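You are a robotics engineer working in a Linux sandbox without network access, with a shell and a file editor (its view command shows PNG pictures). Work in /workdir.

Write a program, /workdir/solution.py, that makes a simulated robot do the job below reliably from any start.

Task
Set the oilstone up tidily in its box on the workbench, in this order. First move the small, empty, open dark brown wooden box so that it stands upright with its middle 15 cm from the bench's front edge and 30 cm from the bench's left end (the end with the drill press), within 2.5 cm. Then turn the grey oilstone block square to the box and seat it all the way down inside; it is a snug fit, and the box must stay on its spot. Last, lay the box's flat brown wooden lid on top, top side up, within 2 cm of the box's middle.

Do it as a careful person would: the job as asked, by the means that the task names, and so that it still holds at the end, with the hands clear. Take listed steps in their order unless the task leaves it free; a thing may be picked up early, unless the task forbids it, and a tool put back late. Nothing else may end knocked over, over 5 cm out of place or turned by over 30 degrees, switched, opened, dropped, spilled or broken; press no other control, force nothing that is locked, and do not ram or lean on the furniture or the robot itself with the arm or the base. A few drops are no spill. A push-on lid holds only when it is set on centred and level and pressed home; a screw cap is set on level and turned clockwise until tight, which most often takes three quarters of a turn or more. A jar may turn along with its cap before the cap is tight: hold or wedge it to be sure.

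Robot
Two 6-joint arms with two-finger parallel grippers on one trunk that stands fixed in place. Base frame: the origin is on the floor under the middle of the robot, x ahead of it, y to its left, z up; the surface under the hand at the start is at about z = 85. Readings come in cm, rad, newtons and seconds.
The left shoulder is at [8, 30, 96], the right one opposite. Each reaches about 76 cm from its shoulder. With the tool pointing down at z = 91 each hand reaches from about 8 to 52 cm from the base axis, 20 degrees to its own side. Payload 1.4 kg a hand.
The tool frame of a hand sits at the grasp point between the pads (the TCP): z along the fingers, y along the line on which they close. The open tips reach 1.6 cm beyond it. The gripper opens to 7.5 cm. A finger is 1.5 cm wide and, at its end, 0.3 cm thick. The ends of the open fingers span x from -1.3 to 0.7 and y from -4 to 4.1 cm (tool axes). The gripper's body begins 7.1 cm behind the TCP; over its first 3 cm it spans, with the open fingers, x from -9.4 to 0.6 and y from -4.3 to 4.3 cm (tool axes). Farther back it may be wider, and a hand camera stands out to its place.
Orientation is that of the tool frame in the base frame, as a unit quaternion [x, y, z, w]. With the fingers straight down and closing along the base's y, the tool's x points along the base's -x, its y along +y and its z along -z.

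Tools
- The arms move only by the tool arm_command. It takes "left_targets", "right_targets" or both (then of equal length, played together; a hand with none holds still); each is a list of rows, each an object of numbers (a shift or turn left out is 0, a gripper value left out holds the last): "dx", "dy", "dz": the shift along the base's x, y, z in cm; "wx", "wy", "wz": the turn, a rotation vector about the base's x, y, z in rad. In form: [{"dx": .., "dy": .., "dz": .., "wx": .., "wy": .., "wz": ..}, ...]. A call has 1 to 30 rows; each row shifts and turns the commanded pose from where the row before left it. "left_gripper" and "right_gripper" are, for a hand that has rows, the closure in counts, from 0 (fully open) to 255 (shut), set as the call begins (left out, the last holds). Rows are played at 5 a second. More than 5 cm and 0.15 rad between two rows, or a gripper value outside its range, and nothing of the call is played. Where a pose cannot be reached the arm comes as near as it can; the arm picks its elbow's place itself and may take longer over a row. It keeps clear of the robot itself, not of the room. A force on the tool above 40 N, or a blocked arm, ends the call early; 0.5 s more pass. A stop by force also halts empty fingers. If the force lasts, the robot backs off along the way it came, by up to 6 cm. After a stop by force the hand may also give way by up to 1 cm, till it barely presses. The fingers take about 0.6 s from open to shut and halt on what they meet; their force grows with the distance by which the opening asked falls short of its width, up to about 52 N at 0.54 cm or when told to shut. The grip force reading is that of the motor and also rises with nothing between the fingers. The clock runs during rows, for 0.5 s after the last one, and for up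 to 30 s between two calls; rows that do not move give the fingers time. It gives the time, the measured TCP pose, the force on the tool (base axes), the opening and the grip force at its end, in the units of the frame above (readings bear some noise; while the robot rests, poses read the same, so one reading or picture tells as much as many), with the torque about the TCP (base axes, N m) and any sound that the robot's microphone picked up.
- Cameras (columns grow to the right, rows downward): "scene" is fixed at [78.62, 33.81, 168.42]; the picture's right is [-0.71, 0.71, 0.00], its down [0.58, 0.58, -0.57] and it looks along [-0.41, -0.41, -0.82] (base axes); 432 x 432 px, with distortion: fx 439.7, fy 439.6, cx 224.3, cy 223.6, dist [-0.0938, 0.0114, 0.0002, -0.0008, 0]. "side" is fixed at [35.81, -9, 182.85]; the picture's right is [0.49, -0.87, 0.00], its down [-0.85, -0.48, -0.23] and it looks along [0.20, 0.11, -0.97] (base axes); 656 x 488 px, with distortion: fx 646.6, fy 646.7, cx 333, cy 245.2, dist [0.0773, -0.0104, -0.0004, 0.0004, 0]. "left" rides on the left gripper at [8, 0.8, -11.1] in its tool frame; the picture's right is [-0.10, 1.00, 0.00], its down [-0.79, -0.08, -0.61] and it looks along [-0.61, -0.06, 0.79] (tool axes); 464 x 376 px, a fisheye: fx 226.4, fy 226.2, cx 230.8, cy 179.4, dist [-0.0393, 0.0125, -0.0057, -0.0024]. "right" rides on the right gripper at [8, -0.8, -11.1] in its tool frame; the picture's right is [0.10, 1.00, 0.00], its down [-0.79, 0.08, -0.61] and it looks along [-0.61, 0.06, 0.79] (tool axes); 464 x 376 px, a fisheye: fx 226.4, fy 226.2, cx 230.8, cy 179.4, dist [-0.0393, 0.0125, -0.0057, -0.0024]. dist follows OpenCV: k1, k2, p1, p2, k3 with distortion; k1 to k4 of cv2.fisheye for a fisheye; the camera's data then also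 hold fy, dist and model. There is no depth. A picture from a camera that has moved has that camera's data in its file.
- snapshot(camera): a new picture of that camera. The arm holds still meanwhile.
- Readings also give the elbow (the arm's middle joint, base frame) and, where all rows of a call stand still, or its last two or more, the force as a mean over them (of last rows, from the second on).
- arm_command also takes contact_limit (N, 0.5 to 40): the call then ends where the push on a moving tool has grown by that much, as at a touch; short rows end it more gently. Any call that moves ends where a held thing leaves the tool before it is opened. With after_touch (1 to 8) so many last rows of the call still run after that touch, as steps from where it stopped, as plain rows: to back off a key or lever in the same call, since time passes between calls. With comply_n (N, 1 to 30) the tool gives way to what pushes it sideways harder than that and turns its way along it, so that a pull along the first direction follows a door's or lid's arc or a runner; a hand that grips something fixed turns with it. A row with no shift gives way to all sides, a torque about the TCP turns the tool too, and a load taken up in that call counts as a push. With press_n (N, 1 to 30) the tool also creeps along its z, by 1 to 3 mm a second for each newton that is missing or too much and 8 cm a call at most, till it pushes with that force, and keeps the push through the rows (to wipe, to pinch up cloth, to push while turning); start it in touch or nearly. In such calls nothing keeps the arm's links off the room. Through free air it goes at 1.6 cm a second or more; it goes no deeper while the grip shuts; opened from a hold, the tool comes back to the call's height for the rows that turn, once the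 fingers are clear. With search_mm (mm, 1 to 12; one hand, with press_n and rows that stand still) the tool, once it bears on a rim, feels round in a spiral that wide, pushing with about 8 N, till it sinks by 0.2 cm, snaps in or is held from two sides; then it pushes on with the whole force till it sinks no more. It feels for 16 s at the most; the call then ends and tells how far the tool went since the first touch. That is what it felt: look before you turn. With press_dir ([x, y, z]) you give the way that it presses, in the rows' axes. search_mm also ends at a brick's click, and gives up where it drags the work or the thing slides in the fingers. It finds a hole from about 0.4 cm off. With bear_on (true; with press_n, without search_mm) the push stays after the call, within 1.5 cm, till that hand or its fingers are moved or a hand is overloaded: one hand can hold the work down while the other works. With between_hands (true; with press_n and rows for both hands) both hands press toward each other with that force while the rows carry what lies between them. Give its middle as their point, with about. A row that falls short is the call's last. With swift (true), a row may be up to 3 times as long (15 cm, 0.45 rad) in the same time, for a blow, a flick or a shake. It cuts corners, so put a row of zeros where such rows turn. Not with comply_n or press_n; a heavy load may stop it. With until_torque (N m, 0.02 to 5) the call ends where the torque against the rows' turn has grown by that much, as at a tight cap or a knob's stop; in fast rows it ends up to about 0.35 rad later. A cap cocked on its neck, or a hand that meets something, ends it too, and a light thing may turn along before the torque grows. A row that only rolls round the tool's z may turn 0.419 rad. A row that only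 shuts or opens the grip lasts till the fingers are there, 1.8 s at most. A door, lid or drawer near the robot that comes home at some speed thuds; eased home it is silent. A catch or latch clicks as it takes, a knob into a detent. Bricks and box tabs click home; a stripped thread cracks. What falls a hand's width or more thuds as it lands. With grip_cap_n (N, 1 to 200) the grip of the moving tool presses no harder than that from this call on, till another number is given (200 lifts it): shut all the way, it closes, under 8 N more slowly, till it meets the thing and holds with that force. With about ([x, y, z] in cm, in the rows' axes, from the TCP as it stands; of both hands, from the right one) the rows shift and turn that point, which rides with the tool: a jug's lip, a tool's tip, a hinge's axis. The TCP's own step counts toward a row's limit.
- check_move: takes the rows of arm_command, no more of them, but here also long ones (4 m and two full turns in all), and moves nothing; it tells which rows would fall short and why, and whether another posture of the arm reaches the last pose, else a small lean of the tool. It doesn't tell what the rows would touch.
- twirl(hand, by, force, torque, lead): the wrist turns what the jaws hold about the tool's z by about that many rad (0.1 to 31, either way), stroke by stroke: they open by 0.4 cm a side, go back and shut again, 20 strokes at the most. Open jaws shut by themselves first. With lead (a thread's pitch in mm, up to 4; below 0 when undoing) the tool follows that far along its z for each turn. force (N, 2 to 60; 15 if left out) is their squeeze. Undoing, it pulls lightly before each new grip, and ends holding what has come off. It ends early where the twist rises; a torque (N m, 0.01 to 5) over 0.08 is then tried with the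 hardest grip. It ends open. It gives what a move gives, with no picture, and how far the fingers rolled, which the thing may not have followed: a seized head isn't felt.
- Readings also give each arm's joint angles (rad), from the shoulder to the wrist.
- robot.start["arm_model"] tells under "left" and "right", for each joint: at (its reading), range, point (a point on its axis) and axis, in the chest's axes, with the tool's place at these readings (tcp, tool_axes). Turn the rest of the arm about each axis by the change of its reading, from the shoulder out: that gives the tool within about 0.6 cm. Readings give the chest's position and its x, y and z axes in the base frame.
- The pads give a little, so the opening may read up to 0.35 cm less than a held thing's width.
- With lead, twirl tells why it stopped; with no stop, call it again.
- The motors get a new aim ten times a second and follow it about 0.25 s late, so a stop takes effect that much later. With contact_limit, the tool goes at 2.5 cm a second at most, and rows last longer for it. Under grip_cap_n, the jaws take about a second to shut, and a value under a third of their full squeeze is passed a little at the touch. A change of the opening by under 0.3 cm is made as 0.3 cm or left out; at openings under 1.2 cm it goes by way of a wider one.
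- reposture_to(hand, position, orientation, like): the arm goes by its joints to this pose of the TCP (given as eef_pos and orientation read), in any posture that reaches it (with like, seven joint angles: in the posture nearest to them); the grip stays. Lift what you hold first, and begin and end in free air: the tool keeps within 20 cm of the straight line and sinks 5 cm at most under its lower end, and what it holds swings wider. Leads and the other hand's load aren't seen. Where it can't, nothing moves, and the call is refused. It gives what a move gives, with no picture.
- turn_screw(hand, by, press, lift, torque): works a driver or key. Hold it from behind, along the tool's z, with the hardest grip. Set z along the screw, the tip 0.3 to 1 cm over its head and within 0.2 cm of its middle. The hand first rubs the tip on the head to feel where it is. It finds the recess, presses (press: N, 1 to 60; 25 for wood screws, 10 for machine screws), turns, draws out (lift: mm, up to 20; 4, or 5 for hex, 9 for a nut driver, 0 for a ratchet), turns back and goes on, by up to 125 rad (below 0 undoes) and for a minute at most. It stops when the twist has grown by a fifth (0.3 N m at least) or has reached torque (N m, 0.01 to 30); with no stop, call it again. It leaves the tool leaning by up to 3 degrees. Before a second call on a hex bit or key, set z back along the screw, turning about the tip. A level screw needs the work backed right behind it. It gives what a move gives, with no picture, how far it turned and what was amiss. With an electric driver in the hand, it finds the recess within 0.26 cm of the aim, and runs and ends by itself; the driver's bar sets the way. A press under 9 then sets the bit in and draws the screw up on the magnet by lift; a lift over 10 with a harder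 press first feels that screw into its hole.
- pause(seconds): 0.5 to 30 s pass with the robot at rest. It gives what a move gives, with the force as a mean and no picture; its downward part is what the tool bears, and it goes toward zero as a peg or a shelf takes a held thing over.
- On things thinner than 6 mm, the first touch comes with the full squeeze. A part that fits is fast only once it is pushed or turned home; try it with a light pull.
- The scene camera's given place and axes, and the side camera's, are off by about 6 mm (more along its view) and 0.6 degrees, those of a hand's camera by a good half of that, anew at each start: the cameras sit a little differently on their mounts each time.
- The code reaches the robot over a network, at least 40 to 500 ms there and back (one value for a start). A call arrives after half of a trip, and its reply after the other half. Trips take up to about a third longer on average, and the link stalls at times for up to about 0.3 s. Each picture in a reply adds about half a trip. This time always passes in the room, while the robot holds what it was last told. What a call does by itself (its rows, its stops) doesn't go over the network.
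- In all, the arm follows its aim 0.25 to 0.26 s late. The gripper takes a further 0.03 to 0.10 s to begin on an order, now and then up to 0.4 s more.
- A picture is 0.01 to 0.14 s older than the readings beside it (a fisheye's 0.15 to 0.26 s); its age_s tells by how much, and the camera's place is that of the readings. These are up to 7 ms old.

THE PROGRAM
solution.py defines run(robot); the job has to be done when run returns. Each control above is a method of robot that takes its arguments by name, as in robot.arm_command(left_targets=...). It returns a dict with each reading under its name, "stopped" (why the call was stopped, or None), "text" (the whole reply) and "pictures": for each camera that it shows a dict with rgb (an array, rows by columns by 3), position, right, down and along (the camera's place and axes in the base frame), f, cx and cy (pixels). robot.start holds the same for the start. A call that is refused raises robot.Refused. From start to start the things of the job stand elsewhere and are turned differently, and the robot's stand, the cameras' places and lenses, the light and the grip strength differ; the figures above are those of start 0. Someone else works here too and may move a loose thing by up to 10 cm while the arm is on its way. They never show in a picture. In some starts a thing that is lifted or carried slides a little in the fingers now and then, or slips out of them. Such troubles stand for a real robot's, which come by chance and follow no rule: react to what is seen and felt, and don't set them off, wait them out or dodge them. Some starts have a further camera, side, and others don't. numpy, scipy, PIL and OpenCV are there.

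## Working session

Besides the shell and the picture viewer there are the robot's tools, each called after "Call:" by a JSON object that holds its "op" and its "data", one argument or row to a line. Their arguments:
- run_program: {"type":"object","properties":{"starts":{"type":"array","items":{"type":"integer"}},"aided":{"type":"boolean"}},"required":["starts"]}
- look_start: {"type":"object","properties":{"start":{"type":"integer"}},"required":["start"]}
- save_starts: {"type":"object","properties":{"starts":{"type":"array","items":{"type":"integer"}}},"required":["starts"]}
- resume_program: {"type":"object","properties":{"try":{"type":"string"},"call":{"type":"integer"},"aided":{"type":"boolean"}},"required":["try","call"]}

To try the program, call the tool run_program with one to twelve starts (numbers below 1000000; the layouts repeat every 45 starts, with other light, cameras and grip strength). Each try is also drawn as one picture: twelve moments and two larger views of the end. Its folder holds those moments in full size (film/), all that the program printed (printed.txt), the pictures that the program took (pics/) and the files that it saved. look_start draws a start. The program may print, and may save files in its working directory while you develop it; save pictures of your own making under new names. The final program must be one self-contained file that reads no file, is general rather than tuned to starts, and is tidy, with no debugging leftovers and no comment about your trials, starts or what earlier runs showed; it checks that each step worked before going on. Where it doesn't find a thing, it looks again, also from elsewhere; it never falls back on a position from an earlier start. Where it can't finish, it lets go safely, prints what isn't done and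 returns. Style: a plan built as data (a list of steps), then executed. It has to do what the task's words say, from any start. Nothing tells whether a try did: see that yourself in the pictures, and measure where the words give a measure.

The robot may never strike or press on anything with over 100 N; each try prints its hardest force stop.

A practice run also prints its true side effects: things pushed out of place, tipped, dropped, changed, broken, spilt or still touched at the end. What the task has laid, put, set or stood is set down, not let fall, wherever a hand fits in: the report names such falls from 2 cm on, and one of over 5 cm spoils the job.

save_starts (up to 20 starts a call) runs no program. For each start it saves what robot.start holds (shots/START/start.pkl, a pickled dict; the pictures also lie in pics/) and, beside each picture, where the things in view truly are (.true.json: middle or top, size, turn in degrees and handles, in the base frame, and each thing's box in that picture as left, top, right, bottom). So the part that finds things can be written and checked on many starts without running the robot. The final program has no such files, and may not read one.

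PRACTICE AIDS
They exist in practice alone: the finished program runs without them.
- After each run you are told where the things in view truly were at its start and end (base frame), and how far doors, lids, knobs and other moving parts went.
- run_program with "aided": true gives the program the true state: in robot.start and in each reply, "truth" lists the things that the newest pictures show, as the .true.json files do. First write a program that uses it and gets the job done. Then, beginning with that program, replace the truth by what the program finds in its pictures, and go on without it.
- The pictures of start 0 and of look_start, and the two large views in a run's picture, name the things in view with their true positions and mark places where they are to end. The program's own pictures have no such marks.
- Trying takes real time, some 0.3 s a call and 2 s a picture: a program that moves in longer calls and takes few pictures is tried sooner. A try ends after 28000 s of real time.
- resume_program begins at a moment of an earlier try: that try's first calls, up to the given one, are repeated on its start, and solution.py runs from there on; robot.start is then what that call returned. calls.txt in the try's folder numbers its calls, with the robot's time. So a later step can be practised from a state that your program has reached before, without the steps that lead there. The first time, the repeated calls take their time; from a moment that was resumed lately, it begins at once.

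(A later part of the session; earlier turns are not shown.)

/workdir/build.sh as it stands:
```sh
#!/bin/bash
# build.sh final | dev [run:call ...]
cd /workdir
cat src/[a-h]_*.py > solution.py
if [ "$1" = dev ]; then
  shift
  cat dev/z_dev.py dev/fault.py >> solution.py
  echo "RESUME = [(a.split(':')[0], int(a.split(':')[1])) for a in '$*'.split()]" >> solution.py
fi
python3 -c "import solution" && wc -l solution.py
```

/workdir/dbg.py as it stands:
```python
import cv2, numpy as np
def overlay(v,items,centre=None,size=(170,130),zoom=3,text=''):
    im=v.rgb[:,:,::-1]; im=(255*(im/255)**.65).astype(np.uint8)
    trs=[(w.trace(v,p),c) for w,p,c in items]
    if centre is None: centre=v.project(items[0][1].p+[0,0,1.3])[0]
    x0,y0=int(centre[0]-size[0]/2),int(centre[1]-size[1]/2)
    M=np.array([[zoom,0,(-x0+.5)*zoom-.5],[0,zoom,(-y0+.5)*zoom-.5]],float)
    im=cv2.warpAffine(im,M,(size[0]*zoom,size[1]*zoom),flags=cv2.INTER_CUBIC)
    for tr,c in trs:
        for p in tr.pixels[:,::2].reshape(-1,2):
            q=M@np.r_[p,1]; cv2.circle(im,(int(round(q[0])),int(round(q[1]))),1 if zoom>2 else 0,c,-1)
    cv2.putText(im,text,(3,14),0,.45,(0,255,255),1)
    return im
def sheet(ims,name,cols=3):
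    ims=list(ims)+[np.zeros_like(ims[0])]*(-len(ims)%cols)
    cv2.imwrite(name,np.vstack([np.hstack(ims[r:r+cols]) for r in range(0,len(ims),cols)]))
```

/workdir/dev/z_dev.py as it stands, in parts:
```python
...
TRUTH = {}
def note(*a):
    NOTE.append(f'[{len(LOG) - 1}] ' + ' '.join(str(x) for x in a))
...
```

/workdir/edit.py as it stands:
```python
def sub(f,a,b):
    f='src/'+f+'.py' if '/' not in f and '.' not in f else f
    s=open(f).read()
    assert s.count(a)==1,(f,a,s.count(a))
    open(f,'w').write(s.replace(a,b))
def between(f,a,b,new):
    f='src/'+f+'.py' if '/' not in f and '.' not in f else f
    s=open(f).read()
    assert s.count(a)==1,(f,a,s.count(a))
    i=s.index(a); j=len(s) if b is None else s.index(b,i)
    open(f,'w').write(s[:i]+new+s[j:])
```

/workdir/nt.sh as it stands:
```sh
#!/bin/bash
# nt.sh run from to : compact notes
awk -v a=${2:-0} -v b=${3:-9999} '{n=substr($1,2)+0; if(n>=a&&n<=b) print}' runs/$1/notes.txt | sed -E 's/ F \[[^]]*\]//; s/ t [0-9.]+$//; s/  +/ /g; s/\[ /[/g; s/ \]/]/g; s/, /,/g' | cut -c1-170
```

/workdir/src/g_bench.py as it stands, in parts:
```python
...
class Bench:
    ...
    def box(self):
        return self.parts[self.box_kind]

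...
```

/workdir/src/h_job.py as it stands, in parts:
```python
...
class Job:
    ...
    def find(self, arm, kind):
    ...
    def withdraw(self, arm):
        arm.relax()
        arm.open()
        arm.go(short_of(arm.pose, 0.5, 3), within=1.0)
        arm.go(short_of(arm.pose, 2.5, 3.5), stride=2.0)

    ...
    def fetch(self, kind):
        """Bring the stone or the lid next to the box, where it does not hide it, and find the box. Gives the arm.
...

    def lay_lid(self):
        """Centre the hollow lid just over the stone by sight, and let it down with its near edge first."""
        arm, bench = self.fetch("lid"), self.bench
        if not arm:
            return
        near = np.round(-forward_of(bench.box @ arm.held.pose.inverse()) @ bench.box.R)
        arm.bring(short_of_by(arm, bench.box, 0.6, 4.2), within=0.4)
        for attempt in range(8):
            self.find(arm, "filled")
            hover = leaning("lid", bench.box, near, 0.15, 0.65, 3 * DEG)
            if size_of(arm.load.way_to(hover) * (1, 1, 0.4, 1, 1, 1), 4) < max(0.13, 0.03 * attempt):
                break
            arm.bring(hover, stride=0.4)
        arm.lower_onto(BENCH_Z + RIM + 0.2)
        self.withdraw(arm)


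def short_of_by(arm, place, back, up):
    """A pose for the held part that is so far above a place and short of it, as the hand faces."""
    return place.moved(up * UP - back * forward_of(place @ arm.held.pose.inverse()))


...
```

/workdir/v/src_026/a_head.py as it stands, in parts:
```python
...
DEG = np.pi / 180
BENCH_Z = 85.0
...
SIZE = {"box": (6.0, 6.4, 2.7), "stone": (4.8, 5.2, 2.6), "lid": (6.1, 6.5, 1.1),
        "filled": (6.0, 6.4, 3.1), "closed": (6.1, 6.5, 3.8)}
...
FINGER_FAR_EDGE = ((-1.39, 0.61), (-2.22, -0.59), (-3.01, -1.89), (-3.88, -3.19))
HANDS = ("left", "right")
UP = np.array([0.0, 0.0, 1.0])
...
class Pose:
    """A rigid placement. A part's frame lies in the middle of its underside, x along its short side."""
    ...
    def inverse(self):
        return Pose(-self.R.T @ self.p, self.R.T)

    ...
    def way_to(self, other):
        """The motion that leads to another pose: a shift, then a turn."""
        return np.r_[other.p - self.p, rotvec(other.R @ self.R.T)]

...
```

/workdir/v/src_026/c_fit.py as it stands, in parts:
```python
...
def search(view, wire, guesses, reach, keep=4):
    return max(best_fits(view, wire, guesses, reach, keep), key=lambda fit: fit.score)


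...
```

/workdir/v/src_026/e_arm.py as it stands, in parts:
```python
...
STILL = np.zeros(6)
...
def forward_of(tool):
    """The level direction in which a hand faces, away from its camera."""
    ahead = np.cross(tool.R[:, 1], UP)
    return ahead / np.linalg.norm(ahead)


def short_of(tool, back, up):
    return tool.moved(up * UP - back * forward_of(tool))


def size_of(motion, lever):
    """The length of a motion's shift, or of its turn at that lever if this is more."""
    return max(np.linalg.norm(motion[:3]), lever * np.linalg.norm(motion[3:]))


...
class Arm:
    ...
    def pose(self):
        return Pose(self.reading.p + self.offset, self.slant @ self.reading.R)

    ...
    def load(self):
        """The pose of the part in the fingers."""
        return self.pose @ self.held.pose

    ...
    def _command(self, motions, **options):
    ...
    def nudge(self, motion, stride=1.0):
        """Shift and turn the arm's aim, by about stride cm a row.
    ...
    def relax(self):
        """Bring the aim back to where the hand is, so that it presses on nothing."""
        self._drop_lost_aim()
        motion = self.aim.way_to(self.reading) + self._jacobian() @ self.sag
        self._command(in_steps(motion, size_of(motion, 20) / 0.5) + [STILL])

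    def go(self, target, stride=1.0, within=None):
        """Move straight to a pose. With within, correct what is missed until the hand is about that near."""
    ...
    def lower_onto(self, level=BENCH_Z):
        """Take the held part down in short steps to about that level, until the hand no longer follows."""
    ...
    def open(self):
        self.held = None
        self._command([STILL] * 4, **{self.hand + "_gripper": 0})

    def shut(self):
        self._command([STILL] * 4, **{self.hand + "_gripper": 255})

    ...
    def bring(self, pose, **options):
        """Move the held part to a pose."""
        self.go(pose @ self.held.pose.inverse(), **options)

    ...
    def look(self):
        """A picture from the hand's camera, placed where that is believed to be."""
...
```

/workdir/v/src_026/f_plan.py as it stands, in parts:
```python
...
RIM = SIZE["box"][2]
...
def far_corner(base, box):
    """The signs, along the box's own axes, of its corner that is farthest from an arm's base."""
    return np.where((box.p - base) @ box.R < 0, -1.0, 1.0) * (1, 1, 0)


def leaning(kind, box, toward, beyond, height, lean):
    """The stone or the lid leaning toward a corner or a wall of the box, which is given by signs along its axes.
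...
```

View /workdir/v/a.png

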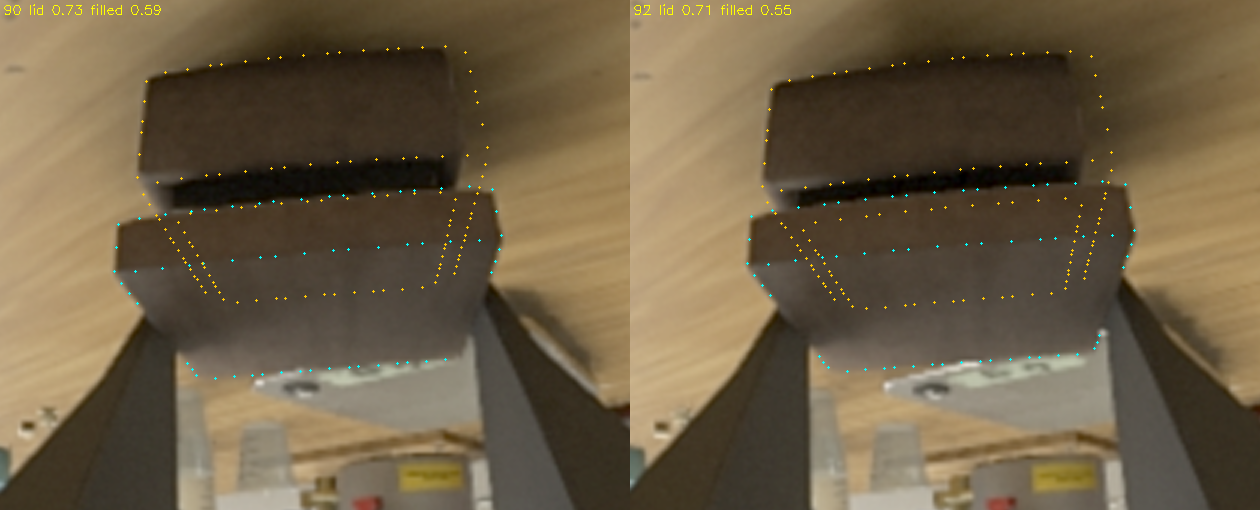

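```bash
cd /workdir; ./nt.sh 027_start59 80 89; python3 ev.py runs/027_start59 86 88 >/dev/null; cat ev.py | head -30
```

```text
[80] cmd l [0. 0. 0.] [0. 0. 0.] 255 -> [42.58,-12.43,87.78] op 6.37 
[81] cmd l [-0.43 0.26 2.5] [-0. 0. -0.] -> [42.23,-12.32,90.26] op 6.37 
[81] miss [-0.08 0.15 0.02] [0. -0. 0.2]
[82] snap left box:[55.3,2.7,86.3],-30,t0 stone:[55.4,2.7,86.8],-30,t0 lid:[43.4,-11.5,87.9],-33,t0
[82] LOAD lid sc 0.81 d [-0.24 0. 0.04] rot [0.2 -0.3 0.4] at [42.6 -12.65 87.51] y148.5 l0.3
[83] cmd l [0. 0. 1.89] [-0. -0. 0.] -> [42.34,-12.33,92.08] op 6.37 
[83] miss [-0.05 0.06 -0.] [-0. 0. 0.1]
[84] cmd l [4.09 3.92 -0.] [0.1 0.2 1.] -> [46.36,-8.34,92.22] op 6.37 
[85] cmd l [4.21 3.8 -0.64] [0.3 0.3 0.9] -> [50.64,-4.61,91.46] op 6.37 
[86] snap left box:[55.3,2.7,86.3],-30,t0 stone:[55.4,2.7,86.8],-30,t0 lid:[51.3,-4.2,89.4],-31,t1
[86] LOAD lid sc 0.80 d [0. 0. 0.] rot [0. 0. 0.] at [50.98 -4.92 88.78] y150.6 l0.3
[86] SIGHT left filled sc 0.70 d [-0.06 0.09 0.06] rot [-0. -1.7 1.5] off [0.05 -0.17 -0.76] slant [4.6 0.6 -0.1]
[87] cmd l [3.05 7.37 0.36] [0.2 -1.4 1.3] -> [53.81,2.76,91.78] op 6.37 
[87] miss [-0.1 0.04 0.04] [-0.2 0.1 0.3]
[88] snap left box:[55.3,2.7,86.3],-30,t0 stone:[55.4,2.7,86.8],-30,t0 lid:[54.4,3.0,89.7],-30,t1
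[88] LOAD lid sc 0.74 d [0. 0. 0.] rot [0. 0. 0.] at [54.35 2.35 89.15] y151.4 l0.1
[88] SIGHT left filled sc 0.58 d [-0.1 0.68 0.6] rot [1.3 0.7 0.4] off [0.08 -0.73 -1.37] slant [3.3 -0.1 -0.1]
[89] cmd l [0.18 0.41 -0.06] [-0.2 -1.8 0.9] -> [53.99,3.03,91.8] op 6.37 
# ev.py run_folder call call ... : overlay of logged fits
import sys,pickle,glob
from dbg import *
exec(''.join(open(f).read() for f in sorted(glob.glob('src/[a-g]_*.py'))))
D=pickle.load(open(sys.argv[1]+'/log.pkl','rb')); L=D['log']
calls=[int(a) for a in sys.argv[2:] if a.isdigit()] or [i for i,l in enumerate(L) if l[0]=='snapshot' and l[1]['camera'] in HANDS]
raw='raw' in sys.argv; ims=[]
for c in calls:
    pic=L[c][2]['pictures'][L[c][1]['camera']]; v=View(pic); evs=[e for e in D['ev'] if e[0]==c]; items=[]; cen=(230,230)
    if evs: v.pose=Pose(*evs[0][2])
    im=None
    for e in evs:
        items.append((WIRES[e[1]],Pose(*e[3]),{'stone':(0,255,0),'lid':(255,255,0)}.get(e[1],(0,200,255))))
    if evs:
        v.covers=[(Pose(*p),Solid(*s)) for p,s in evs[0][5]]; cen=np.mean([v.project(p.p+[0,0,1.3])[0] for _,p,_ in items],0)
    else: cen=(230,170)
    ims.append(overlay(v,[] if raw else items,centre=cen,size=(210,170),zoom=2 if len(calls)>6 else 3,text=f'{c} '+' '.join(f'{e[1]} {e[4]:.2f}' for e in evs)))
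sheet(ims,'v/a.png',cols=3 if len(calls)>4 else 2)
```

```bash
cd /workdir; cp -r src v/src_027; cat > t47.py <<'E'
import glob, sys
out = []
for d in sorted(sum((glob.glob('runs/' + a + '*') for a in sys.argv[1:]), [])):
    N = open(d + '/notes.txt').read().split('\n')
    j = max(j for j, l in enumerate(N) if 'PICK lid' in l)
    l = next(l for l in N[j:] if 'SIGHT' in l and 'filled' in l)
    out.append(d[5:] + ':' + l[1:l.index(']')])
print(' '.join(out))
E
python3 t47.py 026 027; head -5 runs/027_start59/calls.txt; sed -n 84,90p runs/027_start59/calls.txt; cat edit.py
```

```text
026_start22:114 026_start23:84 026_start25:99 026_start26:99 026_start27:93 026_start28:137 026_start29:117 027_start54:92 027_start56:87 027_start59:86 027_start60:93 027_start62:94 027_start67:187 027_start68:195 027_start74:91
1 2.4 s arm_command
2 4.9 s arm_command
3 7.2 s arm_command
4 9.6 s arm_command
5 9.8 s snapshot
84 138.3 s arm_command
85 140.3 s arm_command
86 140.5 s snapshot
87 143.6 s arm_command
88 143.7 s snapshot
89 145.6 s arm_command
90 145.7 s snapshot
def sub(f,a,b):
    f='src/'+f+'.py' if '/' not in f and '.' not in f else f
    s=open(f).read()
    assert s.count(a)==1,(f,a,s.count(a))
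    open(f,'w').write(s.replace(a,b))
def between(f,a,b,new):
    f='src/'+f+'.py' if '/' not in f and '.' not in f else f
    s=open(f).read()
    assert s.count(a)==1,(f,a,s.count(a))
    i=s.index(a); j=len(s) if b is None else s.index(b,i)
    open(f,'w').write(s[:i]+new+s[j:])
```

```bash
cd /workdir; cat > /tmp/e.py <<'E'
from edit import *
between('h_job', '    def lay_lid(self):', 'def short_of_by', '''    def lay_lid(self):
        """Hook one corner of the hollow lid over the stone's near corner and push it home, which squares the two."""
        arm, bench = self.fetch("lid"), self.bench
        if not arm:
            return
        corner = -far_corner(arm.base, bench.box)
        arm.bring(short_of_by(arm, bench.box, 0.6, 4.2), within=0.4)
        for attempt in range(8):
            self.find(arm, "filled")
            hover = leaning("lid", bench.box, corner, 0.35, 0.5, 4 * DEG)
            if size_of(arm.load.way_to(hover) * (1, 1, 0.4, 1, 1, 1), 4) < max(0.2, 0.04 * attempt):
                break
            arm.bring(hover, stride=0.4)
        arm.lower_onto(BENCH_Z + RIM + 0.4)
        arm.look()
        arm.nudge(np.r_[-0.65 * bench.box.R @ corner - 0.1 * UP, 0, 0, 0], stride=0.25)
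        arm.look()
        self.withdraw(arm)


''')
E
PYTHONPATH=. python3 /tmp/e.py; ./build.sh dev $(python3 t47.py 026 027)
```

```text
1538 solution.py
```

Call:
{"op": "resume_program", "data": {
  "try": "027_start60",
  "call": 93,
  "aided": true
}}

```text
start 60: the program crashed; ended at 160 s after 0 calls; force stops 0; side effects: oilstone lid is still touched; picture: runs/028_start60/film.png
truly, at the start (base frame, cm): oilstone box middle [63.2, -21.8, 86.3], turned -169.0 degrees; workbench left end top [58.0, 11.0, 85.0], turned -90.0 degrees; oilstone middle [55.8, 15.1, 86.3], turned -75.0 degrees; oilstone box top [63.2, -21.8, 85.5], turned -169.0 degrees; oilstone box lid middle [49.7, -38.0, 85.5], turned -44.0 degrees; raw lid casting middle [73.0, -26.5, 85.7], turned -90.0 degrees; lid blank middle [73.0, -36.0, 85.5], turned -90.0 degrees; lid blank middle [74.5, -31.5, 85.5], turned -90.0 degrees; raw lid casting middle [74.5, -22.5, 85.7], turned -90.0 degrees; needle file middle [71.7, -46.5, 85.1], turned -86.0 degrees; mixing cup middle [76.0, -17.5, 87.4], turned -90.0 degrees; safety goggles middle [80.0, 20.0, 88.7], turned -75.0 degrees; stirring stick middle [80.0, -26.5, 85.1], turned -82.0 degrees; silicone lid mould middle [78.0, -45.0, 86.6], turned -90.0 degrees; kitchen scale tare button middle [74.5, -7.5, 86.9], slid to -0.0 (shut 0.0, open 0.2)
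truly, at the end (base frame, cm): oilstone box middle [60.8, 3.2, 86.3], turned -131.0 degrees; workbench left end top [58.0, 11.0, 85.0], turned -90.0 degrees; oilstone middle [60.8, 3.1, 86.8], turned -131.0 degrees; oilstone box top [60.8, 3.2, 85.5], turned -131.0 degrees; oilstone box lid middle [53.7, 6.3, 89.1], turned 47.0 degrees; kitchen scale tare button middle [74.5, -7.5, 86.9], slid to -0.0 (shut 0.0, open 0.2); safety goggles middle [80.0, 20.0, 88.7], turned -75.0 degrees; kitchen scale middle [81.5, -3.0, 85.9], turned -90.0 degrees; mixing cup middle [76.0, -17.5, 87.4], turned -90.0 degrees; raw lid casting middle [74.5, -22.5, 85.7], turned -90.0 degrees; raw lid casting middle [73.0, -26.5, 85.7], turned -90.0 degrees; stirring stick middle [80.0, -26.5, 85.1], turned -82.0 degrees; mixing cup middle [87.5, -20.0, 87.4], turned -90.0 degrees; lid blank middle [74.5, -31.5, 85.5], turned -90.0 degrees
truly, parts that move: kitchen scale tare button slides from 0 (shut) to 2 (open) mm: -0 at the start, -0 to -0 on the way, -0 at the end; drill press switch turns from -24 (shut) to 24 (open) degrees: -24 at the start, -24 to -24 on the way, -24 at the end; drill chuck turns from 0 (shut) to 360 (open) degrees: 0 at the start, 0 to 0 on the way, 0 at the end; drill feed lever turns from 0 (shut) to 80 (open) degrees: -0 at the start, -0 to -0 on the way, -0 at the end; drill quill slides from 0 (shut) to 34 (open) mm: -0 at the start, -0 to -0 on the way, -0 at the end; disc sander switch turns from -24 (shut) to 24 (open) degrees: -24 at the start, -24 to -24 on the way, -24 at the end
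Traceback (most recent call last):
  File "solution.py", line 1528, in run
    best.append((sum(distance(log[n][2][h + '_eef_pos'], robot.start[h + '_eef_pos']) for h in HANDS), f, n, log))
                 ~~~^^^^^^^^^^^^^^^^^^^^^^^^^^^^^^^^^^^^^^^^^^^^^^^^^^^^^^^^^^^^^^^^^^^^^^^^^^^^^^^^^
  File "solution.py", line 1528, in <genexpr>
    best.append((sum(distance(log[n][2][h + '_eef_pos'], robot.start[h + '_eef_pos']) for h in HANDS), f, n, log))
                              ~~~~~~~~~^^^^^^^^^^^^^^^^
KeyError: 'left_eef_pos'
```

```bash
cd /workdir; sed -i "s/l\[1:l.index('\]')\])/str(int(l[1:l.index(']')]) - 1))/" t47.py; python3 t47.py 026 027; ./build.sh dev $(python3 t47.py 026 027)
```

```text
026_start22:113 026_start23:83 026_start25:98 026_start26:98 026_start27:92 026_start28:136 026_start29:116 027_start54:91 027_start56:86 027_start59:85 027_start60:92 027_start62:93 027_start67:186 027_start68:194 027_start74:90
1538 solution.py
```

Call:
{"op": "resume_program", "data": {
  "try": "027_start60",
  "call": 92,
  "aided": true
}}

```text
start 60: the program ran to its end; ended at 206 s after 28 calls; force stops 0; side effects: none; picture: runs/029_start60/film.png
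truly, at the start (base frame, cm): oilstone box middle [63.2, -21.8, 86.3], turned -169.0 degrees; workbench left end top [58.0, 11.0, 85.0], turned -90.0 degrees; oilstone middle [55.8, 15.1, 86.3], turned -75.0 degrees; oilstone box top [63.2, -21.8, 85.5], turned -169.0 degrees; oilstone box lid middle [49.7, -38.0, 85.5], turned -44.0 degrees; raw lid casting middle [73.0, -26.5, 85.7], turned -90.0 degrees; lid blank middle [73.0, -36.0, 85.5], turned -90.0 degrees; lid blank middle [74.5, -31.5, 85.5], turned -90.0 degrees; raw lid casting middle [74.5, -22.5, 85.7], turned -90.0 degrees; needle file middle [71.7, -46.5, 85.1], turned -86.0 degrees; mixing cup middle [76.0, -17.5, 87.4], turned -90.0 degrees; safety goggles middle [80.0, 20.0, 88.7], turned -75.0 degrees; stirring stick middle [80.0, -26.5, 85.1], turned -82.0 degrees; silicone lid mould middle [78.0, -45.0, 86.6], turned -90.0 degrees; kitchen scale tare button middle [74.5, -7.5, 86.9], slid to -0.0 (shut 0.0, open 0.2)
truly, at the end (base frame, cm): oilstone box middle [61.3, 3.5, 86.3], turned -130.0 degrees; workbench left end top [58.0, 11.0, 85.0], turned -90.0 degrees; oilstone middle [61.4, 3.5, 86.8], turned -130.0 degrees; oilstone box top [61.3, 3.5, 85.5], turned -130.0 degrees; oilstone box lid middle [61.0, 3.9, 88.5], turned 50.0 degrees
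truly, parts that move: kitchen scale tare button slides from 0 (shut) to 2 (open) mm: -0 at the start, -0 to -0 on the way, -0 at the end; drill press switch turns from -24 (shut) to 24 (open) degrees: -24 at the start, -24 to -24 on the way, -24 at the end; drill chuck turns from 0 (shut) to 360 (open) degrees: 0 at the start, 0 to 0 on the way, 0 at the end; drill feed lever turns from 0 (shut) to 80 (open) degrees: -0 at the start, -0 to -0 on the way, -0 at the end; drill quill slides from 0 (shut) to 34 (open) mm: -0 at the start, -0 to -0 on the way, -0 at the end; disc sander switch turns from -24 (shut) to 24 (open) degrees: -24 at the start, -24 to -24 on the way, -24 at the end
resumes 027_start60 92 0.03
The oilstone is set up in its box.
calls 121
```

```bash
cd /workdir; ./nt.sh 029_start60 93 112 | grep -v miss; sed -i 's/^def note(\*a):/def note(*a):/' dev/z_dev.py; python3 - <<'E'
import pickle
L = pickle.load(open('/workdir/runs/029_start60/log.pkl','rb'))['log']
for i in (100,101,102,103,104):
    print(i, L[i][0], [ (t['name'], t.get('centre')) for t in (L[i][2].get('truth') or [])][:3])
E
```

```text
[93] snap right box:[60.8,3.2,86.3],-131,t0 stone:[60.8,3.1,86.8],-131,t0 lid:[53.7,6.3,89.1],47,t2
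[93] LOAD lid sc 0.71 d [0.28 -0.11 -0.22] rot [-0.2 2.5 0.] at [53.94 7.12 88.94] y-131.3 l2.4
[93] SIGHT right filled sc 0.66 d [0.16 1.21 0.36] rot [1.3 -0.8 2.4] off [0.18 -0.18 -0.03] slant [-1.6 -0.1 0.]
[94] cmd r [0. 0. 0.48] [-0. -0. -0.] -> [53.39,5.96,90.9] op 6.36 
[95] cmd r [6.79 -3.25 0.09] [3.2 -2.6 1.9] -> [60.2,2.66,91.13] op 6.36 
[96] snap right box:[60.8,3.2,86.3],-131,t0 stone:[60.8,3.1,86.8],-131,t0 lid:[60.3,3.3,89.9],50,t1
[96] LOAD lid sc 0.57 d [0. 0. 0.] rot [0. 0. 0.] at [60.68 2.82 89.38] y-128.9 l0.1
[96] SIGHT right filled sc 0.62 d [0.09 -0.38 -0.05] rot [-0.9 0.4 -1.] off [0.04 0.1 0.] slant [-0.7 -0.5 0.]
[97] cmd r [-0.13 0.12 -0.83] [-0.2 -5.2 -1.] -> [60.01,2.77,90.01] op 6.36 
[98] snap right box:[60.8,3.2,86.3],-131,t0 stone:[60.8,3.1,86.8],-131,t0 lid:[60.4,3.2,88.7],49,t6
[98] LOAD lid sc 0.50 d [0. 0. 0.] rot [0. 0. 0.] at [60.54 3.23 88.35] y-129.7 l5.3
[98] SIGHT right filled sc 0.69 d [-0.2 0.26 0.12] rot [0.1 0.5 1.6] off [0.2 -0.15 -0.13] slant [-0.8 -1. 0.]
[99] cmd r [-0.1 0.22 0.42] [0.1 0.2 1.5] -> [59.79,3.11,90.22] op 6.36 
[100] snap right box:[60.8,3.2,86.3],-131,t0 stone:[60.8,3.1,86.8],-131,t0 lid:[60.1,3.6,89.0],51,t5
[100] LOAD lid sc 0.54 d [0. 0. 0.] rot [0. 0. 0.] at [60.44 3.33 88.42] y-128.0 l5.6
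[100] SIGHT right filled sc 0.68 d [0.03 -0.07 -0.1] rot [-0.1 -0.1 -0.9] off [0.17 -0.09 -0.02] slant [-0.7 -0.9 0.]
[101] cmd r [0.17 -0.14 0.11] [-0.3 -0.1 -1.1] -> [59.88,2.96,90.36] op 6.36 
[102] snap right box:[60.8,3.2,86.3],-131,t0 stone:[60.8,3.1,86.8],-131,t0 lid:[60.2,3.4,89.1],50,t5
[102] LOAD lid sc 0.59 d [0. 0. 0.] rot [0. 0. 0.] at [60.53 3.23 88.7] y-129.1 l5.2
[102] SIGHT right filled sc 0.66 d [0.05 -0.02 0.] rot [-0.6 0. -1.1] off [0.12 -0.13 -0.03] slant [-0.1 -0.9 -0.]
[102] LOWER gap 0.59
[103] cmd r [0. 0. -0.4] [0. 0. 0.] -> [59.9,2.96,90.26] op 6.36 
[104] cmd r [-0.04 0.02 -0.4] [0. 0. 0.] -> [59.89,3.03,89.92] op 6.36 
[105] cmd r [-0.03 -0.01 -0.4] [0. 0. 0.] -> [60.02,3.11,89.88] op 6.36 
[105] LOWERED [0.19 0.1 -0.56] load [60.7 3.32 88.14] y-129.1 l6.1
[106] snap right box:[60.8,3.2,86.3],-131,t0 stone:[60.8,3.1,86.8],-131,t0 lid:[60.4,3.5,88.7],50,t6
[106] LOAD lid sc 0.40 d [-0.01 0. -0.] rot [0. 0.1 -0.3] at [60.62 3.34 88.23] y-128.9 l6.2
[107] cmd r [0.92 0.08 -0.1] [0. 0. 0.] -> [60.82,3.17,89.89] op 6.36 
[108] snap right box:[61.3,3.5,86.3],-130,t0 stone:[61.4,3.5,86.8],-130,t0 lid:[61.0,3.9,88.7],50,t6
[108] LOAD lid sc 0.46 d [0. 0. 0.] rot [0. 0. 0.] at [61.45 3.42 88.2] y-128.8 l6.0
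[109] cmd r [-0.06 0.17 0.93] [0.4 -0.6 -0.1] -> [60.8,3.27,89.99] op 6.36 
[110] cmd r [0. 0. 0.] [0. 0. 0.] 0 -> [60.81,3.26,89.98] op 7.47 
[111] cmd r [-0.32 -0.39 3.] [-0. 0. 0.] -> [60.64,3.01,92.87] op 7.47 
[112] cmd r [-1.59 -1.93 3.5] [-0. -0. -0.] -> [59.25,1.11,96.69] op 7.47 
100 snapshot [('oilstone box', [60.8, 3.2, 86.3]), ('workbench left end', None), ('oilstone', [60.8, 3.1, 86.8])]
101 arm_command [('oilstone box', [60.8, 3.2, 86.3]), ('workbench left end', None), ('oilstone', [60.8, 3.1, 86.8])]
102 snapshot [('oilstone box', [60.8, 3.2, 86.3]), ('workbench left end', None), ('oilstone', [60.8, 3.1, 86.8])]
103 arm_command [('oilstone box', [60.8, 3.2, 86.3]), ('workbench left end', None), ('oilstone', [60.8, 3.1, 86.8])]
104 arm_command [('oilstone box', [60.8, 3.2, 86.3]), ('workbench left end', None), ('oilstone', [60.8, 3.1, 86.8])]
```

```bash
cd /workdir; cat > /tmp/e.py <<'E'
from edit import *
between('h_job', '    def lay_lid(self):', 'def short_of_by', '''    def lay_lid(self):
        """Let the hollow lid down over the stone with its near edge first, a little short of its seat."""
        arm, bench = self.fetch("lid"), self.bench
        if not arm:
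            return
        grip = arm.held.pose.inverse()
        near = np.round(-forward_of(bench.box @ grip) @ bench.box.R)
        arm.bring(short_of_by(arm, bench.box, 0.6, 4.2), within=0.4)
        for attempt in range(6):
            self.find(arm, "filled")
            hover = leaning("lid", bench.box, near, 0.5, 0.55, 3 * DEG)
            if size_of(arm.load.way_to(hover) * (1, 1, 0.4, 1, 1, 1), 4) < max(0.2, 0.06 * attempt):
                break
            arm.bring(hover, stride=0.4)
        arm.lower_onto(BENCH_Z + RIM + 0.2)
        arm.relax()
        arm.open()
        self.ease_lid_home(arm, np.abs(near) @ SIZE["lid"])

    def ease_lid_home(self, arm, length):
        """Square the lid with the box between the fingers, then slide it on with their tips until it drops in."""
        tips = Pose(self.bench.box.p + (RIM + 0.5) * UP, arm.pose.R) @ Pose(-FINGERTIP)
        arm.look()
        arm.go(short_of(tips, -0.7, -0.8), stride=0.5, within=0.25)
        arm.look()
        arm.shut()
        arm.open()
        arm.look()
        arm.go(short_of(tips, length / 2 + 1.8, 0), within=0.25)
        arm.shut(110)
        arm.look()
        arm.go(short_of(tips, length / 2 - 0.3, 0), stride=0.35)
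        arm.look()
        arm.go(short_of(tips, length / 2 + 1.5, 1))
        self.withdraw(arm)


''')
sub('e_arm', '''    def shut(self):
        self._command([STILL] * 4, **{self.hand + "_gripper": 255})''', '''    def shut(self, closure=255):
        self._command([STILL] * 4, **{self.hand + "_gripper": closure})''')
sub('a_head', 'HANDS = (', 'FINGERTIP = np.array([-0.6, 0.0, 1.6])\nHANDS = (')
E
PYTHONPATH=. python3 /tmp/e.py; ./build.sh dev $(python3 t47.py 026 027)
```

```text
1556 solution.py
```

Call:
{"op": "resume_program", "data": {
  "try": "027_start60",
  "call": 92,
  "aided": true
}}

```text
start 60: the program ran to its end; ended at 214 s after 32 calls; force stops 0; side effects: none; picture: runs/030_start60/film.png
truly, at the start (base frame, cm): oilstone box middle [63.2, -21.8, 86.3], turned -169.0 degrees; workbench left end top [58.0, 11.0, 85.0], turned -90.0 degrees; oilstone middle [55.8, 15.1, 86.3], turned -75.0 degrees; oilstone box top [63.2, -21.8, 85.5], turned -169.0 degrees; oilstone box lid middle [49.7, -38.0, 85.5], turned -44.0 degrees; raw lid casting middle [73.0, -26.5, 85.7], turned -90.0 degrees; lid blank middle [73.0, -36.0, 85.5], turned -90.0 degrees; lid blank middle [74.5, -31.5, 85.5], turned -90.0 degrees; raw lid casting middle [74.5, -22.5, 85.7], turned -90.0 degrees; needle file middle [71.7, -46.5, 85.1], turned -86.0 degrees; mixing cup middle [76.0, -17.5, 87.4], turned -90.0 degrees; safety goggles middle [80.0, 20.0, 88.7], turned -75.0 degrees; stirring stick middle [80.0, -26.5, 85.1], turned -82.0 degrees; silicone lid mould middle [78.0, -45.0, 86.6], turned -90.0 degrees; kitchen scale tare button middle [74.5, -7.5, 86.9], slid to -0.0 (shut 0.0, open 0.2)
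truly, at the end (base frame, cm): oilstone box middle [60.9, 3.4, 86.3], turned -131.0 degrees; workbench left end top [58.0, 11.0, 85.0], turned -90.0 degrees; oilstone box top [60.9, 3.4, 85.5], turned -131.0 degrees; oilstone box lid middle [61.0, 3.5, 88.2], turned 49.0 degrees
truly, parts that move: kitchen scale tare button slides from 0 (shut) to 2 (open) mm: -0 at the start, -0 to -0 on the way, -0 at the end
resumes 027_start60 92 0.03
The oilstone is set up in its box.
calls 125
```

```bash
cd /workdir; ./nt.sh 030_start60 96 122 | grep -v -e LOAD -e REPORT
```

```text
[96] snap right box:[60.8,3.2,86.3],-131,t0 stone:[60.8,3.1,86.8],-131,t0 lid:[60.4,3.4,90.0],50,t1
[96] SIGHT right filled sc 0.62 d [0.09 -0.4 -0.05] rot [-1. 0.2 -1.1] off [0.04 0.1 0.01] slant [-0.6 -0.3 0.]
[97] cmd r [0.09 -0.34 -1.15] [1.2 -1.7 -1.1] -> [60.41,2.56,90.19] op 6.36 
[98] snap right box:[60.8,3.2,86.3],-131,t0 stone:[60.8,3.1,86.8],-131,t0 lid:[60.5,3.3,88.9],49,t3
[98] SIGHT right filled sc 0.66 d [-0.01 -0.03 0.12] rot [0.2 0.5 0.8] off [0.01 0.14 -0.11] slant [-0.7 -0.8 0.]
[98] LOWER gap 0.49
[99] cmd r [0. 0. -0.4] [0. 0. 0.] -> [60.57,2.6,90.03] op 6.36 
[100] cmd r [-0.11 0. -0.4] [0. 0. 0.] -> [60.69,2.69,90.02] op 6.36 
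[100] LOWERED [0.34 0.08 -0.22] load [61.18 3.18 88.19] y-129.9 l4.3
[101] cmd r [0.25 0.31 1.15] [0.6 -1.2 0.3] -> [60.65,2.75,90.19] op 6.36 
[102] cmd r [0. 0. 0.] [0. 0. 0.] 0 -> [60.68,2.75,90.25] op 7.47 
[103] snap right box:[61.0,3.3,86.3],-131,t0 stone:[61.1,3.2,86.8],-131,t0 lid:[60.8,3.4,88.5],49,t4
[104] cmd r [-0.13 -0.39 -2.35] [-0.1 -0. -0.1] -> [60.71,2.4,88.43] op 7.47 
[105] cmd r [-0.23 0.01 -0.49] [-0.3 0.7 0.2] -> [60.34,2.38,87.68] op 7.47 
[105] miss [0.14 0.03 0.26] [0. -0.2 -0.2]
[106] snap right box:[61.0,3.3,86.3],-131,t0 stone:[61.1,3.2,86.8],-131,t0 lid:[60.8,3.4,88.5],49,t4
[107] cmd r [0. 0. 0.] [0. 0. 0.] 255 -> [60.34,2.35,87.63] op 6.4 
[108] cmd r [0. 0. 0.] [0. 0. 0.] 0 -> [60.24,2.35,87.37] op 7.47 
[109] snap right box:[60.9,3.4,86.3],-131,t0 stone:[60.9,3.4,86.8],-131,t0 lid:[60.9,3.4,88.2],49,t0
[110] cmd r [-3.28 -4.21 1.3] [0.2 -0.6 -0.2] -> [56.9,-1.72,88.71] op 7.47 
[110] miss [0.01 -0.12 0.03] [0.1 -0.1 -0.1]
[111] cmd r [0. 0. 0.] [0. 0. 0.] 110 -> [56.81,-1.74,88.67] op 4.29 
[112] snap right box:[60.9,3.4,86.3],-131,t0 stone:[60.9,3.4,86.8],-131,t0 lid:[60.9,3.4,88.2],49,t0
[113] cmd r [1.52 1.48 0.02] [0. -0.1 -0.2] -> [58.25,-0.34,88.62] op 4.29 
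[114] snap right box:[60.9,3.4,86.3],-131,t0 stone:[60.9,3.4,86.8],-131,t0 lid:[61.0,3.5,88.2],49,t0
[115] cmd r [-1.09 -1.32 1.06] [0. -0.1 0.1] -> [57.27,-1.44,89.99] op 4.29 
[116] cmd r [-0.02 0.16 -0.53] [-0.4 0.7 -0.2] -> [57.15,-1.42,89.82] op 4.29 
[117] cmd r [0. 0. 0.] [0. 0. 0.] 0 -> [57.14,-1.41,89.82] op 7.47 
[118] cmd r [-0.32 -0.38 3.] [-0. -0. -0.] -> [56.82,-1.8,92.69] op 7.47 
[118] miss [-0. 0.01 0.13] [-0.1 -0.1 0.]
[119] cmd r [-1.61 -1.91 3.5] [0. -0. -0.] -> [55.33,-3.81,96.33] op 7.47 
[120] cmd r [-1.08 2.81 -1.22] [-12.5 16.2 -18.4] -> [54.19,-0.97,95.17] op 7.47 
[120] miss [0.06 -0.03 -0.06] [-0.5 -0.2 0.]
[121] snap right box:[60.9,3.4,86.3],-131,t0 stone:[60.9,3.4,86.8],-131,t0 lid:[61.0,3.5,88.2],49,t0
[121] OFFC 0.17 walls 0.77
[121] SEATED lid True whole 0.73 part 0.59 [0.03 -0.04 2.79] y-0.3 l1.8 far 0.7 tint [-0.26 -0.42 -0.07]
[122] cmd r [-33.15 -32.07 4.8] [-10.9 33.5 -29.6] -> [21.5,-33.27,100.47] op 7.47 
[122] miss [-0.5 0.28 -0.47] [-0. 0.9 0.3]
```

Call:
{"op": "resume_program", "data": {
  "try": "027_start59",
  "call": 85,
  "aided": true
}}

```text
start 59: the program ran to its end; ended at 197 s after 35 calls; force stops 0; side effects: none; picture: runs/031_start59/film.png
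truly, at the start (base frame, cm): oilstone box middle [55.6, -11.6, 86.3], turned -80.0 degrees; workbench left end top [53.0, 11.0, 85.0], turned -90.0 degrees; oilstone middle [49.4, 20.4, 86.3], turned -31.0 degrees; oilstone box top [55.6, -11.6, 85.5], turned -80.0 degrees; oilstone box lid middle [43.3, -11.9, 85.5], turned -33.0 degrees; raw lid casting middle [68.0, -26.5, 85.7], turned -90.0 degrees; lid blank middle [68.0, -36.0, 85.5], turned -90.0 degrees; lid blank middle [69.5, -31.5, 85.5], turned -90.0 degrees; raw lid casting middle [69.5, -22.5, 85.7], turned -90.0 degrees; needle file middle [66.7, -46.5, 85.1], turned -86.0 degrees; mixing cup middle [71.0, -17.5, 87.4], turned -90.0 degrees; safety goggles middle [75.0, 20.0, 88.7], turned -75.0 degrees; stirring stick middle [75.0, -26.5, 85.1], turned -82.0 degrees; silicone lid mould middle [73.0, -45.0, 86.6], turned -90.0 degrees; kitchen scale tare button middle [69.5, -7.5, 86.9], slid to -0.0 (shut 0.0, open 0.2); part-a resin bottle middle [81.5, -35.0, 90.6], turned -80.0 degrees
truly, at the end (base frame, cm): oilstone box middle [55.6, 3.1, 86.3], turned -30.0 degrees; workbench left end top [53.0, 11.0, 85.0], turned -90.0 degrees; oilstone middle [55.7, 3.0, 86.8], turned -30.0 degrees; oilstone box top [55.6, 3.1, 85.5], turned -30.0 degrees; oilstone box lid middle [55.0, 3.4, 88.5], turned -30.0 degrees
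truly, parts that move: kitchen scale tare button slides from 0 (shut) to 2 (open) mm: -0 at the start, -0 to -0 on the way, -0 at the end; drill press switch turns from -24 (shut) to 24 (open) degrees: -24 at the start, -24 to -24 on the way, -24 at the end; drill chuck turns from 0 (shut) to 360 (open) degrees: 0 at the start, 0 to 0 on the way, 0 at the end; drill quill slides from 0 (shut) to 34 (open) mm: -0 at the start, -0 to -0 on the way, -0 at the end; drill feed lever turns from 0 (shut) to 80 (open) degrees: -0 at the start, -0 to -0 on the way, -0 at the end
resumes 027_start59 85 0.05
The oilstone is set up in its box.
calls 121
```

Call:
{"op": "resume_program", "data": {
  "try": "027_start74",
  "call": 90,
  "aided": true
}}

```text
start 74: the program ran to its end; ended at 209 s after 36 calls; force stops 0; side effects: none; picture: runs/032_start74/film.png
truly, at the start (base frame, cm): oilstone box middle [62.3, -8.1, 86.3], turned 167.0 degrees; workbench left end top [53.0, 16.0, 85.0], turned -90.0 degrees; oilstone middle [59.3, 18.2, 86.3], turned 177.0 degrees; oilstone box top [62.3, -8.1, 85.5], turned 167.0 degrees; oilstone box lid middle [54.8, -31.4, 85.5], turned 26.0 degrees; lid blank middle [68.0, -31.0, 85.5], turned -90.0 degrees; raw lid casting middle [68.0, -21.5, 85.7], turned -90.0 degrees; needle file middle [66.7, -41.5, 85.1], turned -86.0 degrees; lid blank middle [69.5, -26.5, 85.5], turned -90.0 degrees; raw lid casting middle [69.5, -17.5, 85.7], turned -90.0 degrees; safety goggles middle [75.0, 25.0, 88.7], turned -75.0 degrees; silicone lid mould middle [73.0, -40.0, 86.6], turned -90.0 degrees; mixing cup middle [71.0, -12.5, 87.4], turned -90.0 degrees; stirring stick middle [75.0, -21.5, 85.1],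 turned -82.0 degrees; kitchen scale tare button middle [69.5, -2.5, 86.9], slid to -0.0 (shut 0.0, open 0.2); red marking pen middle [73.7, -52.4, 85.3], turned 136.0 degrees
truly, at the end (base frame, cm): oilstone box middle [55.0, 7.8, 86.3], turned -169.0 degrees; workbench left end top [53.0, 16.0, 85.0], turned -90.0 degrees; oilstone box top [55.0, 7.8, 85.5], turned -169.0 degrees; oilstone box lid middle [55.1, 7.9, 88.2], turned 11.0 degrees
truly, parts that move: kitchen scale tare button slides from 0 (shut) to 2 (open) mm: -0 at the start, -0 to -0 on the way, -0 at the end; drill press switch turns from -24 (shut) to 24 (open) degrees: -24 at the start, -24 to -24 on the way, -24 at the end; drill feed lever turns from 0 (shut) to 80 (open) degrees: -0 at the start, -0 to -0 on the way, -0 at the end; drill chuck turns from 0 (shut) to 360 (open) degrees: 0 at the start, 0 to 0 on the way, 0 at the end; drill quill slides from 0 (shut) to 34 (open) mm: -0 at the start, -0 to -0 on the way, -0 at the end; disc sander switch turns from -24 (shut) to 24 (open) degrees: -24 at the start, -24 to -24 on the way, -24 at the end
resumes 027_start74 90 0.03
The oilstone is set up in its box.
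calls 127
```

Call:
{"op": "resume_program", "data": {
  "try": "026_start28",
  "call": 136,
  "aided": true
}}

```text
start 28: the program ran to its end; ended at 311 s after 37 calls; force stops 0; side effects: none; picture: runs/033_start28/film.png
truly, at the start (base frame, cm): oilstone box middle [62.0, 1.3, 86.3], turned -60.0 degrees; workbench left end top [58.0, 16.0, 85.0], turned -90.0 degrees; oilstone middle [62.5, 26.9, 86.3], turned 76.0 degrees; oilstone box top [62.0, 1.3, 85.5], turned -60.0 degrees; oilstone box lid middle [53.9, -13.3, 85.5], turned -12.0 degrees; lid blank middle [73.0, -31.0, 85.5], turned -90.0 degrees; needle file middle [71.7, -41.5, 85.1], turned -86.0 degrees; raw lid casting middle [73.0, -21.5, 85.7], turned -90.0 degrees; lid blank middle [74.5, -26.5, 85.5], turned -90.0 degrees; raw lid casting middle [74.5, -17.5, 85.7], turned -90.0 degrees; safety goggles middle [80.0, 25.0, 88.7], turned -75.0 degrees; silicone lid mould middle [78.0, -40.0, 86.6], turned -90.0 degrees; mixing cup middle [76.0, -12.5, 87.4], turned -90.0 degrees; stirring stick middle [80.0, -21.5, 85.1], turned -82.0 degrees; kitchen scale tare button middle [74.5, -2.5, 86.9], slid to -0.0 (shut 0.0, open 0.2)
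truly, at the end (base frame, cm): oilstone box middle [60.3, 8.7, 86.3], turned -130.0 degrees; workbench left end top [58.0, 16.0, 85.0], turned -90.0 degrees; oilstone box top [60.3, 8.7, 85.5], turned -130.0 degrees; oilstone box lid middle [60.3, 8.8, 88.2], turned 50.0 degrees
truly, parts that move: kitchen scale tare button slides from 0 (shut) to 2 (open) mm: -0 at the start, -0 to -0 on the way, -0 at the end; drill press switch turns from -24 (shut) to 24 (open) degrees: -24 at the start, -24 to -24 on the way, -24 at the end; drill feed lever turns from 0 (shut) to 80 (open) degrees: -0 at the start, -0 to -0 on the way, -0 at the end; drill chuck turns from 0 (shut) to 360 (open) degrees: 0 at the start, 0 to 0 on the way, 0 at the end; drill quill slides from 0 (shut) to 34 (open) mm: -0 at the start, -0 to -0 on the way, -0 at the end; disc sander switch turns from -24 (shut) to 24 (open) degrees: -24 at the start, -24 to -24 on the way, -24 at the end
resumes 026_start28 136 0.02
Setback: the stone has left the fingers
The oilstone is set up in its box.
calls 174
```

```bash
cd /workdir; cat > t48.py <<'E'
# the lid relative to the box at each picture from the last hover on
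import glob, sys, numpy as np, pickle
np.set_printoptions(precision=1, suppress=True, linewidth=200, sign=' ', floatmode='fixed')
def tr(r, name):
    for t in r.get('truth') or []:
        if t['name'] == name and 'centre' in t: return t
for d in sorted(sum((glob.glob('runs/' + a + '*') for a in sys.argv[1:]), [])):
    L = pickle.load(open(d + '/log.pkl', 'rb'))['log']
    N = open(d + '/notes.txt').read().split('\n')
    j = max(j for j, l in enumerate(N) if 'LOWER gap' in l and 'LOAD lid' in N[j - 2]); i = int(N[j][1:N[j].index(']')])
    hand = L[i][1]['camera']; along = np.array(L[i][2]['pictures'][hand]['along']); b0 = tr(L[i][2], 'oilstone box')
    yaw = np.radians(b0['yaw']); axes = [np.array([np.cos(yaw + k * np.pi / 2), np.sin(yaw + k * np.pi / 2), 0]) for k in range(4)]
    f = max(axes, key=lambda a: a @ along); M = np.array([f, np.cross([0, 0, 1], f), [0, 0, 1]])
    out, prev = [], None
    for k in range(i, len(L)):
        if L[k][0] != 'snapshot': continue
        lid, box = tr(L[k][2], 'oilstone box lid'), tr(L[k][2], 'oilstone box')
        if not lid or not box: continue
        s = f"{M @ (np.array(lid['centre']) - (*box['centre'][:2], 88.2))} t{lid.get('tilt')} box{(M @ (np.array(box['centre']) - b0['centre']))[:2]}".replace('[ ', '[').replace('  ', ' ')
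        if s != prev: out.append(f'{k}:{s}')
        prev = s
    print(d[5:], hand[0], f'tilt {52 - np.degrees(np.arcsin(-along[2])):.0f}', ' | '.join(out))
E
python3 t48.py 030 031 032 033
```

```text
030_start60 r tilt 53 98:[-0.1 0.3 0.7] t3 box[0.0 0.0] | 103:[-0.1 0.2 0.3] t4 box[0.2 -0.1] | 109:[0.0 0.0 0.0] t0 box[0.2 0.1] | 114:[0.1 -0.0 0.0] t0 box[0.2 0.1]
031_start59 l tilt 39 90:[-1.3 0.3 1.4] t3 box[0.0 0.0] | 97:[-1.1 0.4 0.4] t6 box[0.0 0.0] | 103:[-1.1 -0.1 0.2] t6 box[0.1 0.5] | 108:[-0.7 -0.0 0.3] t5 box[0.1 0.5]
032_start74 r tilt 48 99:[-0.6 0.1 0.5] t1 box[0.0 0.0] | 103:[-0.5 0.3 0.5] t6 box[0.0 0.0] | 110:[-0.5 0.1 0.3] t5 box[-0.0 -0.1] | 113:[-0.5 -0.0 0.3] t5 box[-0.0 -0.1] | 115:[0.1 0.1 0.0] t0 box[0.1 -0.1]
033_start28 r tilt 58 144:[-0.7 -0.2 0.7] t0 box[0.0 0.0] | 149:[-0.6 -0.4 0.5] t6 box[0.0 0.0] | 157:[-0.6 -0.0 0.3] t5 box[-0.0 -0.1] | 160:[-0.7 0.1 0.3] t5 box[-0.0 -0.1] | 162:[0.1 0.1 0.0] t0 box[-0.0 -0.1]
```

```bash
cd /workdir; cat > t49.py <<'E'
# dead reckoning error and the first covered sight's correction, in (forward, left, up)
import re, glob, sys, numpy as np, pickle
np.set_printoptions(precision=2, suppress=True, linewidth=200, sign=' ', floatmode='fixed')
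def tr(r, name):
    for t in r.get('truth') or []:
        if t['name'] == name and 'centre' in t: return t
vec = lambda s: np.array(s.split(), float)
for d in sorted(sum((glob.glob('runs/' + a + '*') for a in sys.argv[1:]), [])):
    L = pickle.load(open(d + '/log.pkl', 'rb'))['log']
    N = open(d + '/notes.txt').read().split('\n')
    j = max(j for j, l in enumerate(N) if 'PICK lid' in l)
    S = [k for k in range(j, len(N)) if 'SIGHT' in N[k] and 'filled' in N[k]]
    k = S[1]; i = int(N[k][1:N[k].index(']')]); r = L[i][2]; hand = L[i][1]['camera']
    lid, box = tr(r, 'oilstone box lid'), tr(r, 'oilstone box')
    along = np.array(r['pictures'][hand]['along']); yaw = np.radians(box['yaw'])
    axes = [np.array([np.cos(yaw + q * np.pi / 2), np.sin(yaw + q * np.pi / 2), 0]) for q in range(4)]
    f = max(axes, key=lambda a: a @ along); M = np.array([f, np.cross([0, 0, 1], f), [0, 0, 1]])
    miss = vec(re.search(r'miss \[([^\]]*)\]', next(N[q] for q in range(k, 0, -1) if 'miss' in N[q])).group(1))
    true = M @ (np.array(lid['centre']) - (*box['centre'][:2], 85.55))
    err = true - (np.array([-0.6, 0, 4.2]) - M @ miss)
    ds = [M @ vec(re.search(r' d \[([^\]]*)\]', N[q]).group(1)) for q in S[1:]]
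    print(d[5:].ljust(13), [re.search(r'sc ([\d.]+)', N[q]).group(1) for q in S[:2]], 'dead', err, 'seen', -ds[0], 'left', err + ds[0])
E
python3 t49.py 025_start19 025_start2 026 027
```

```text
025_start19   ['0.73', '0.64'] dead [-0.23 -0.11  0.09] seen [-0.15 -0.10  0.15] left [-0.07 -0.01 -0.06]
025_start20   ['0.76', '0.78'] dead [-0.23  0.02 -0.02] seen [ 0.01  0.02  0.17] left [-0.24  0.00 -0.19]
025_start21   ['0.77', '0.61'] dead [ 0.04 -0.13 -0.12] seen [ 0.03 -0.10  0.05] left [ 0.01 -0.03 -0.17]
026_start22   ['0.75', '0.76'] dead [ 0.18  0.24 -0.13] seen [ 0.43  0.25  0.01] left [-0.25 -0.00 -0.14]
026_start23   ['0.77', '0.71'] dead [-0.57 -0.16 -0.21] seen [-0.39 -0.10 -0.22] left [-0.18 -0.06  0.01]
026_start25   ['0.74', '0.64'] dead [-0.50 -0.17  0.10] seen [-0.45 -0.29  0.23] left [-0.04  0.12 -0.13]
026_start26   ['0.73', '0.68'] dead [-0.17 -0.14 -0.34] seen [ 0.24 -0.09 -0.30] left [-0.40 -0.05 -0.04]
026_start27   ['0.78', '0.64'] dead [-0.28  0.18 -0.35] seen [ 0.01 -0.01 -0.28] left [-0.29  0.18 -0.07]
026_start28   ['0.69', '0.66'] dead [ 0.50  0.50 -0.33] seen [ 0.38  0.51  0.09] left [ 0.12 -0.01 -0.42]
026_start29   ['0.75', '0.72'] dead [ 0.16 -0.09 -0.11] seen [ 0.17 -0.17 -0.07] left [-0.02  0.08 -0.04]
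027_start54   ['0.75', '0.72'] dead [-0.26  0.00  0.03] seen [-0.19 -0.06  0.06] left [-0.07  0.06 -0.03]
027_start56   ['0.73', '0.68'] dead [-0.04  0.21 -0.18] seen [-0.16  0.08 -0.04] left [ 0.12  0.14 -0.14]
027_start59   ['0.70', '0.58'] dead [-0.44 -0.21 -0.01] seen [ 0.43 -0.54 -0.60] left [-0.86  0.33  0.59]
027_start60   ['0.66', '0.62'] dead [ 0.35  0.44 -0.02] seen [ 0.25  0.35  0.03] left [ 0.10  0.08 -0.05]
027_start62   ['0.70', '0.68'] dead [-0.61 -0.01  0.16] seen [-0.58 -0.11  0.29] left [-0.03  0.10 -0.13]
027_start67   ['0.77', '0.75'] dead [-0.01  0.07 -0.16] seen [ 0.19  0.16  0.05] left [-0.21 -0.09 -0.21]
027_start68   ['0.73', '0.75'] dead [-0.75 -0.20 -0.22] seen [-0.39 -0.30 -0.14] left [-0.37  0.09 -0.08]
027_start74   ['0.78', '0.71'] dead [ 0.05 -0.21 -0.11] seen [ 0.30 -0.16  0.02] left [-0.25 -0.05 -0.13]
```

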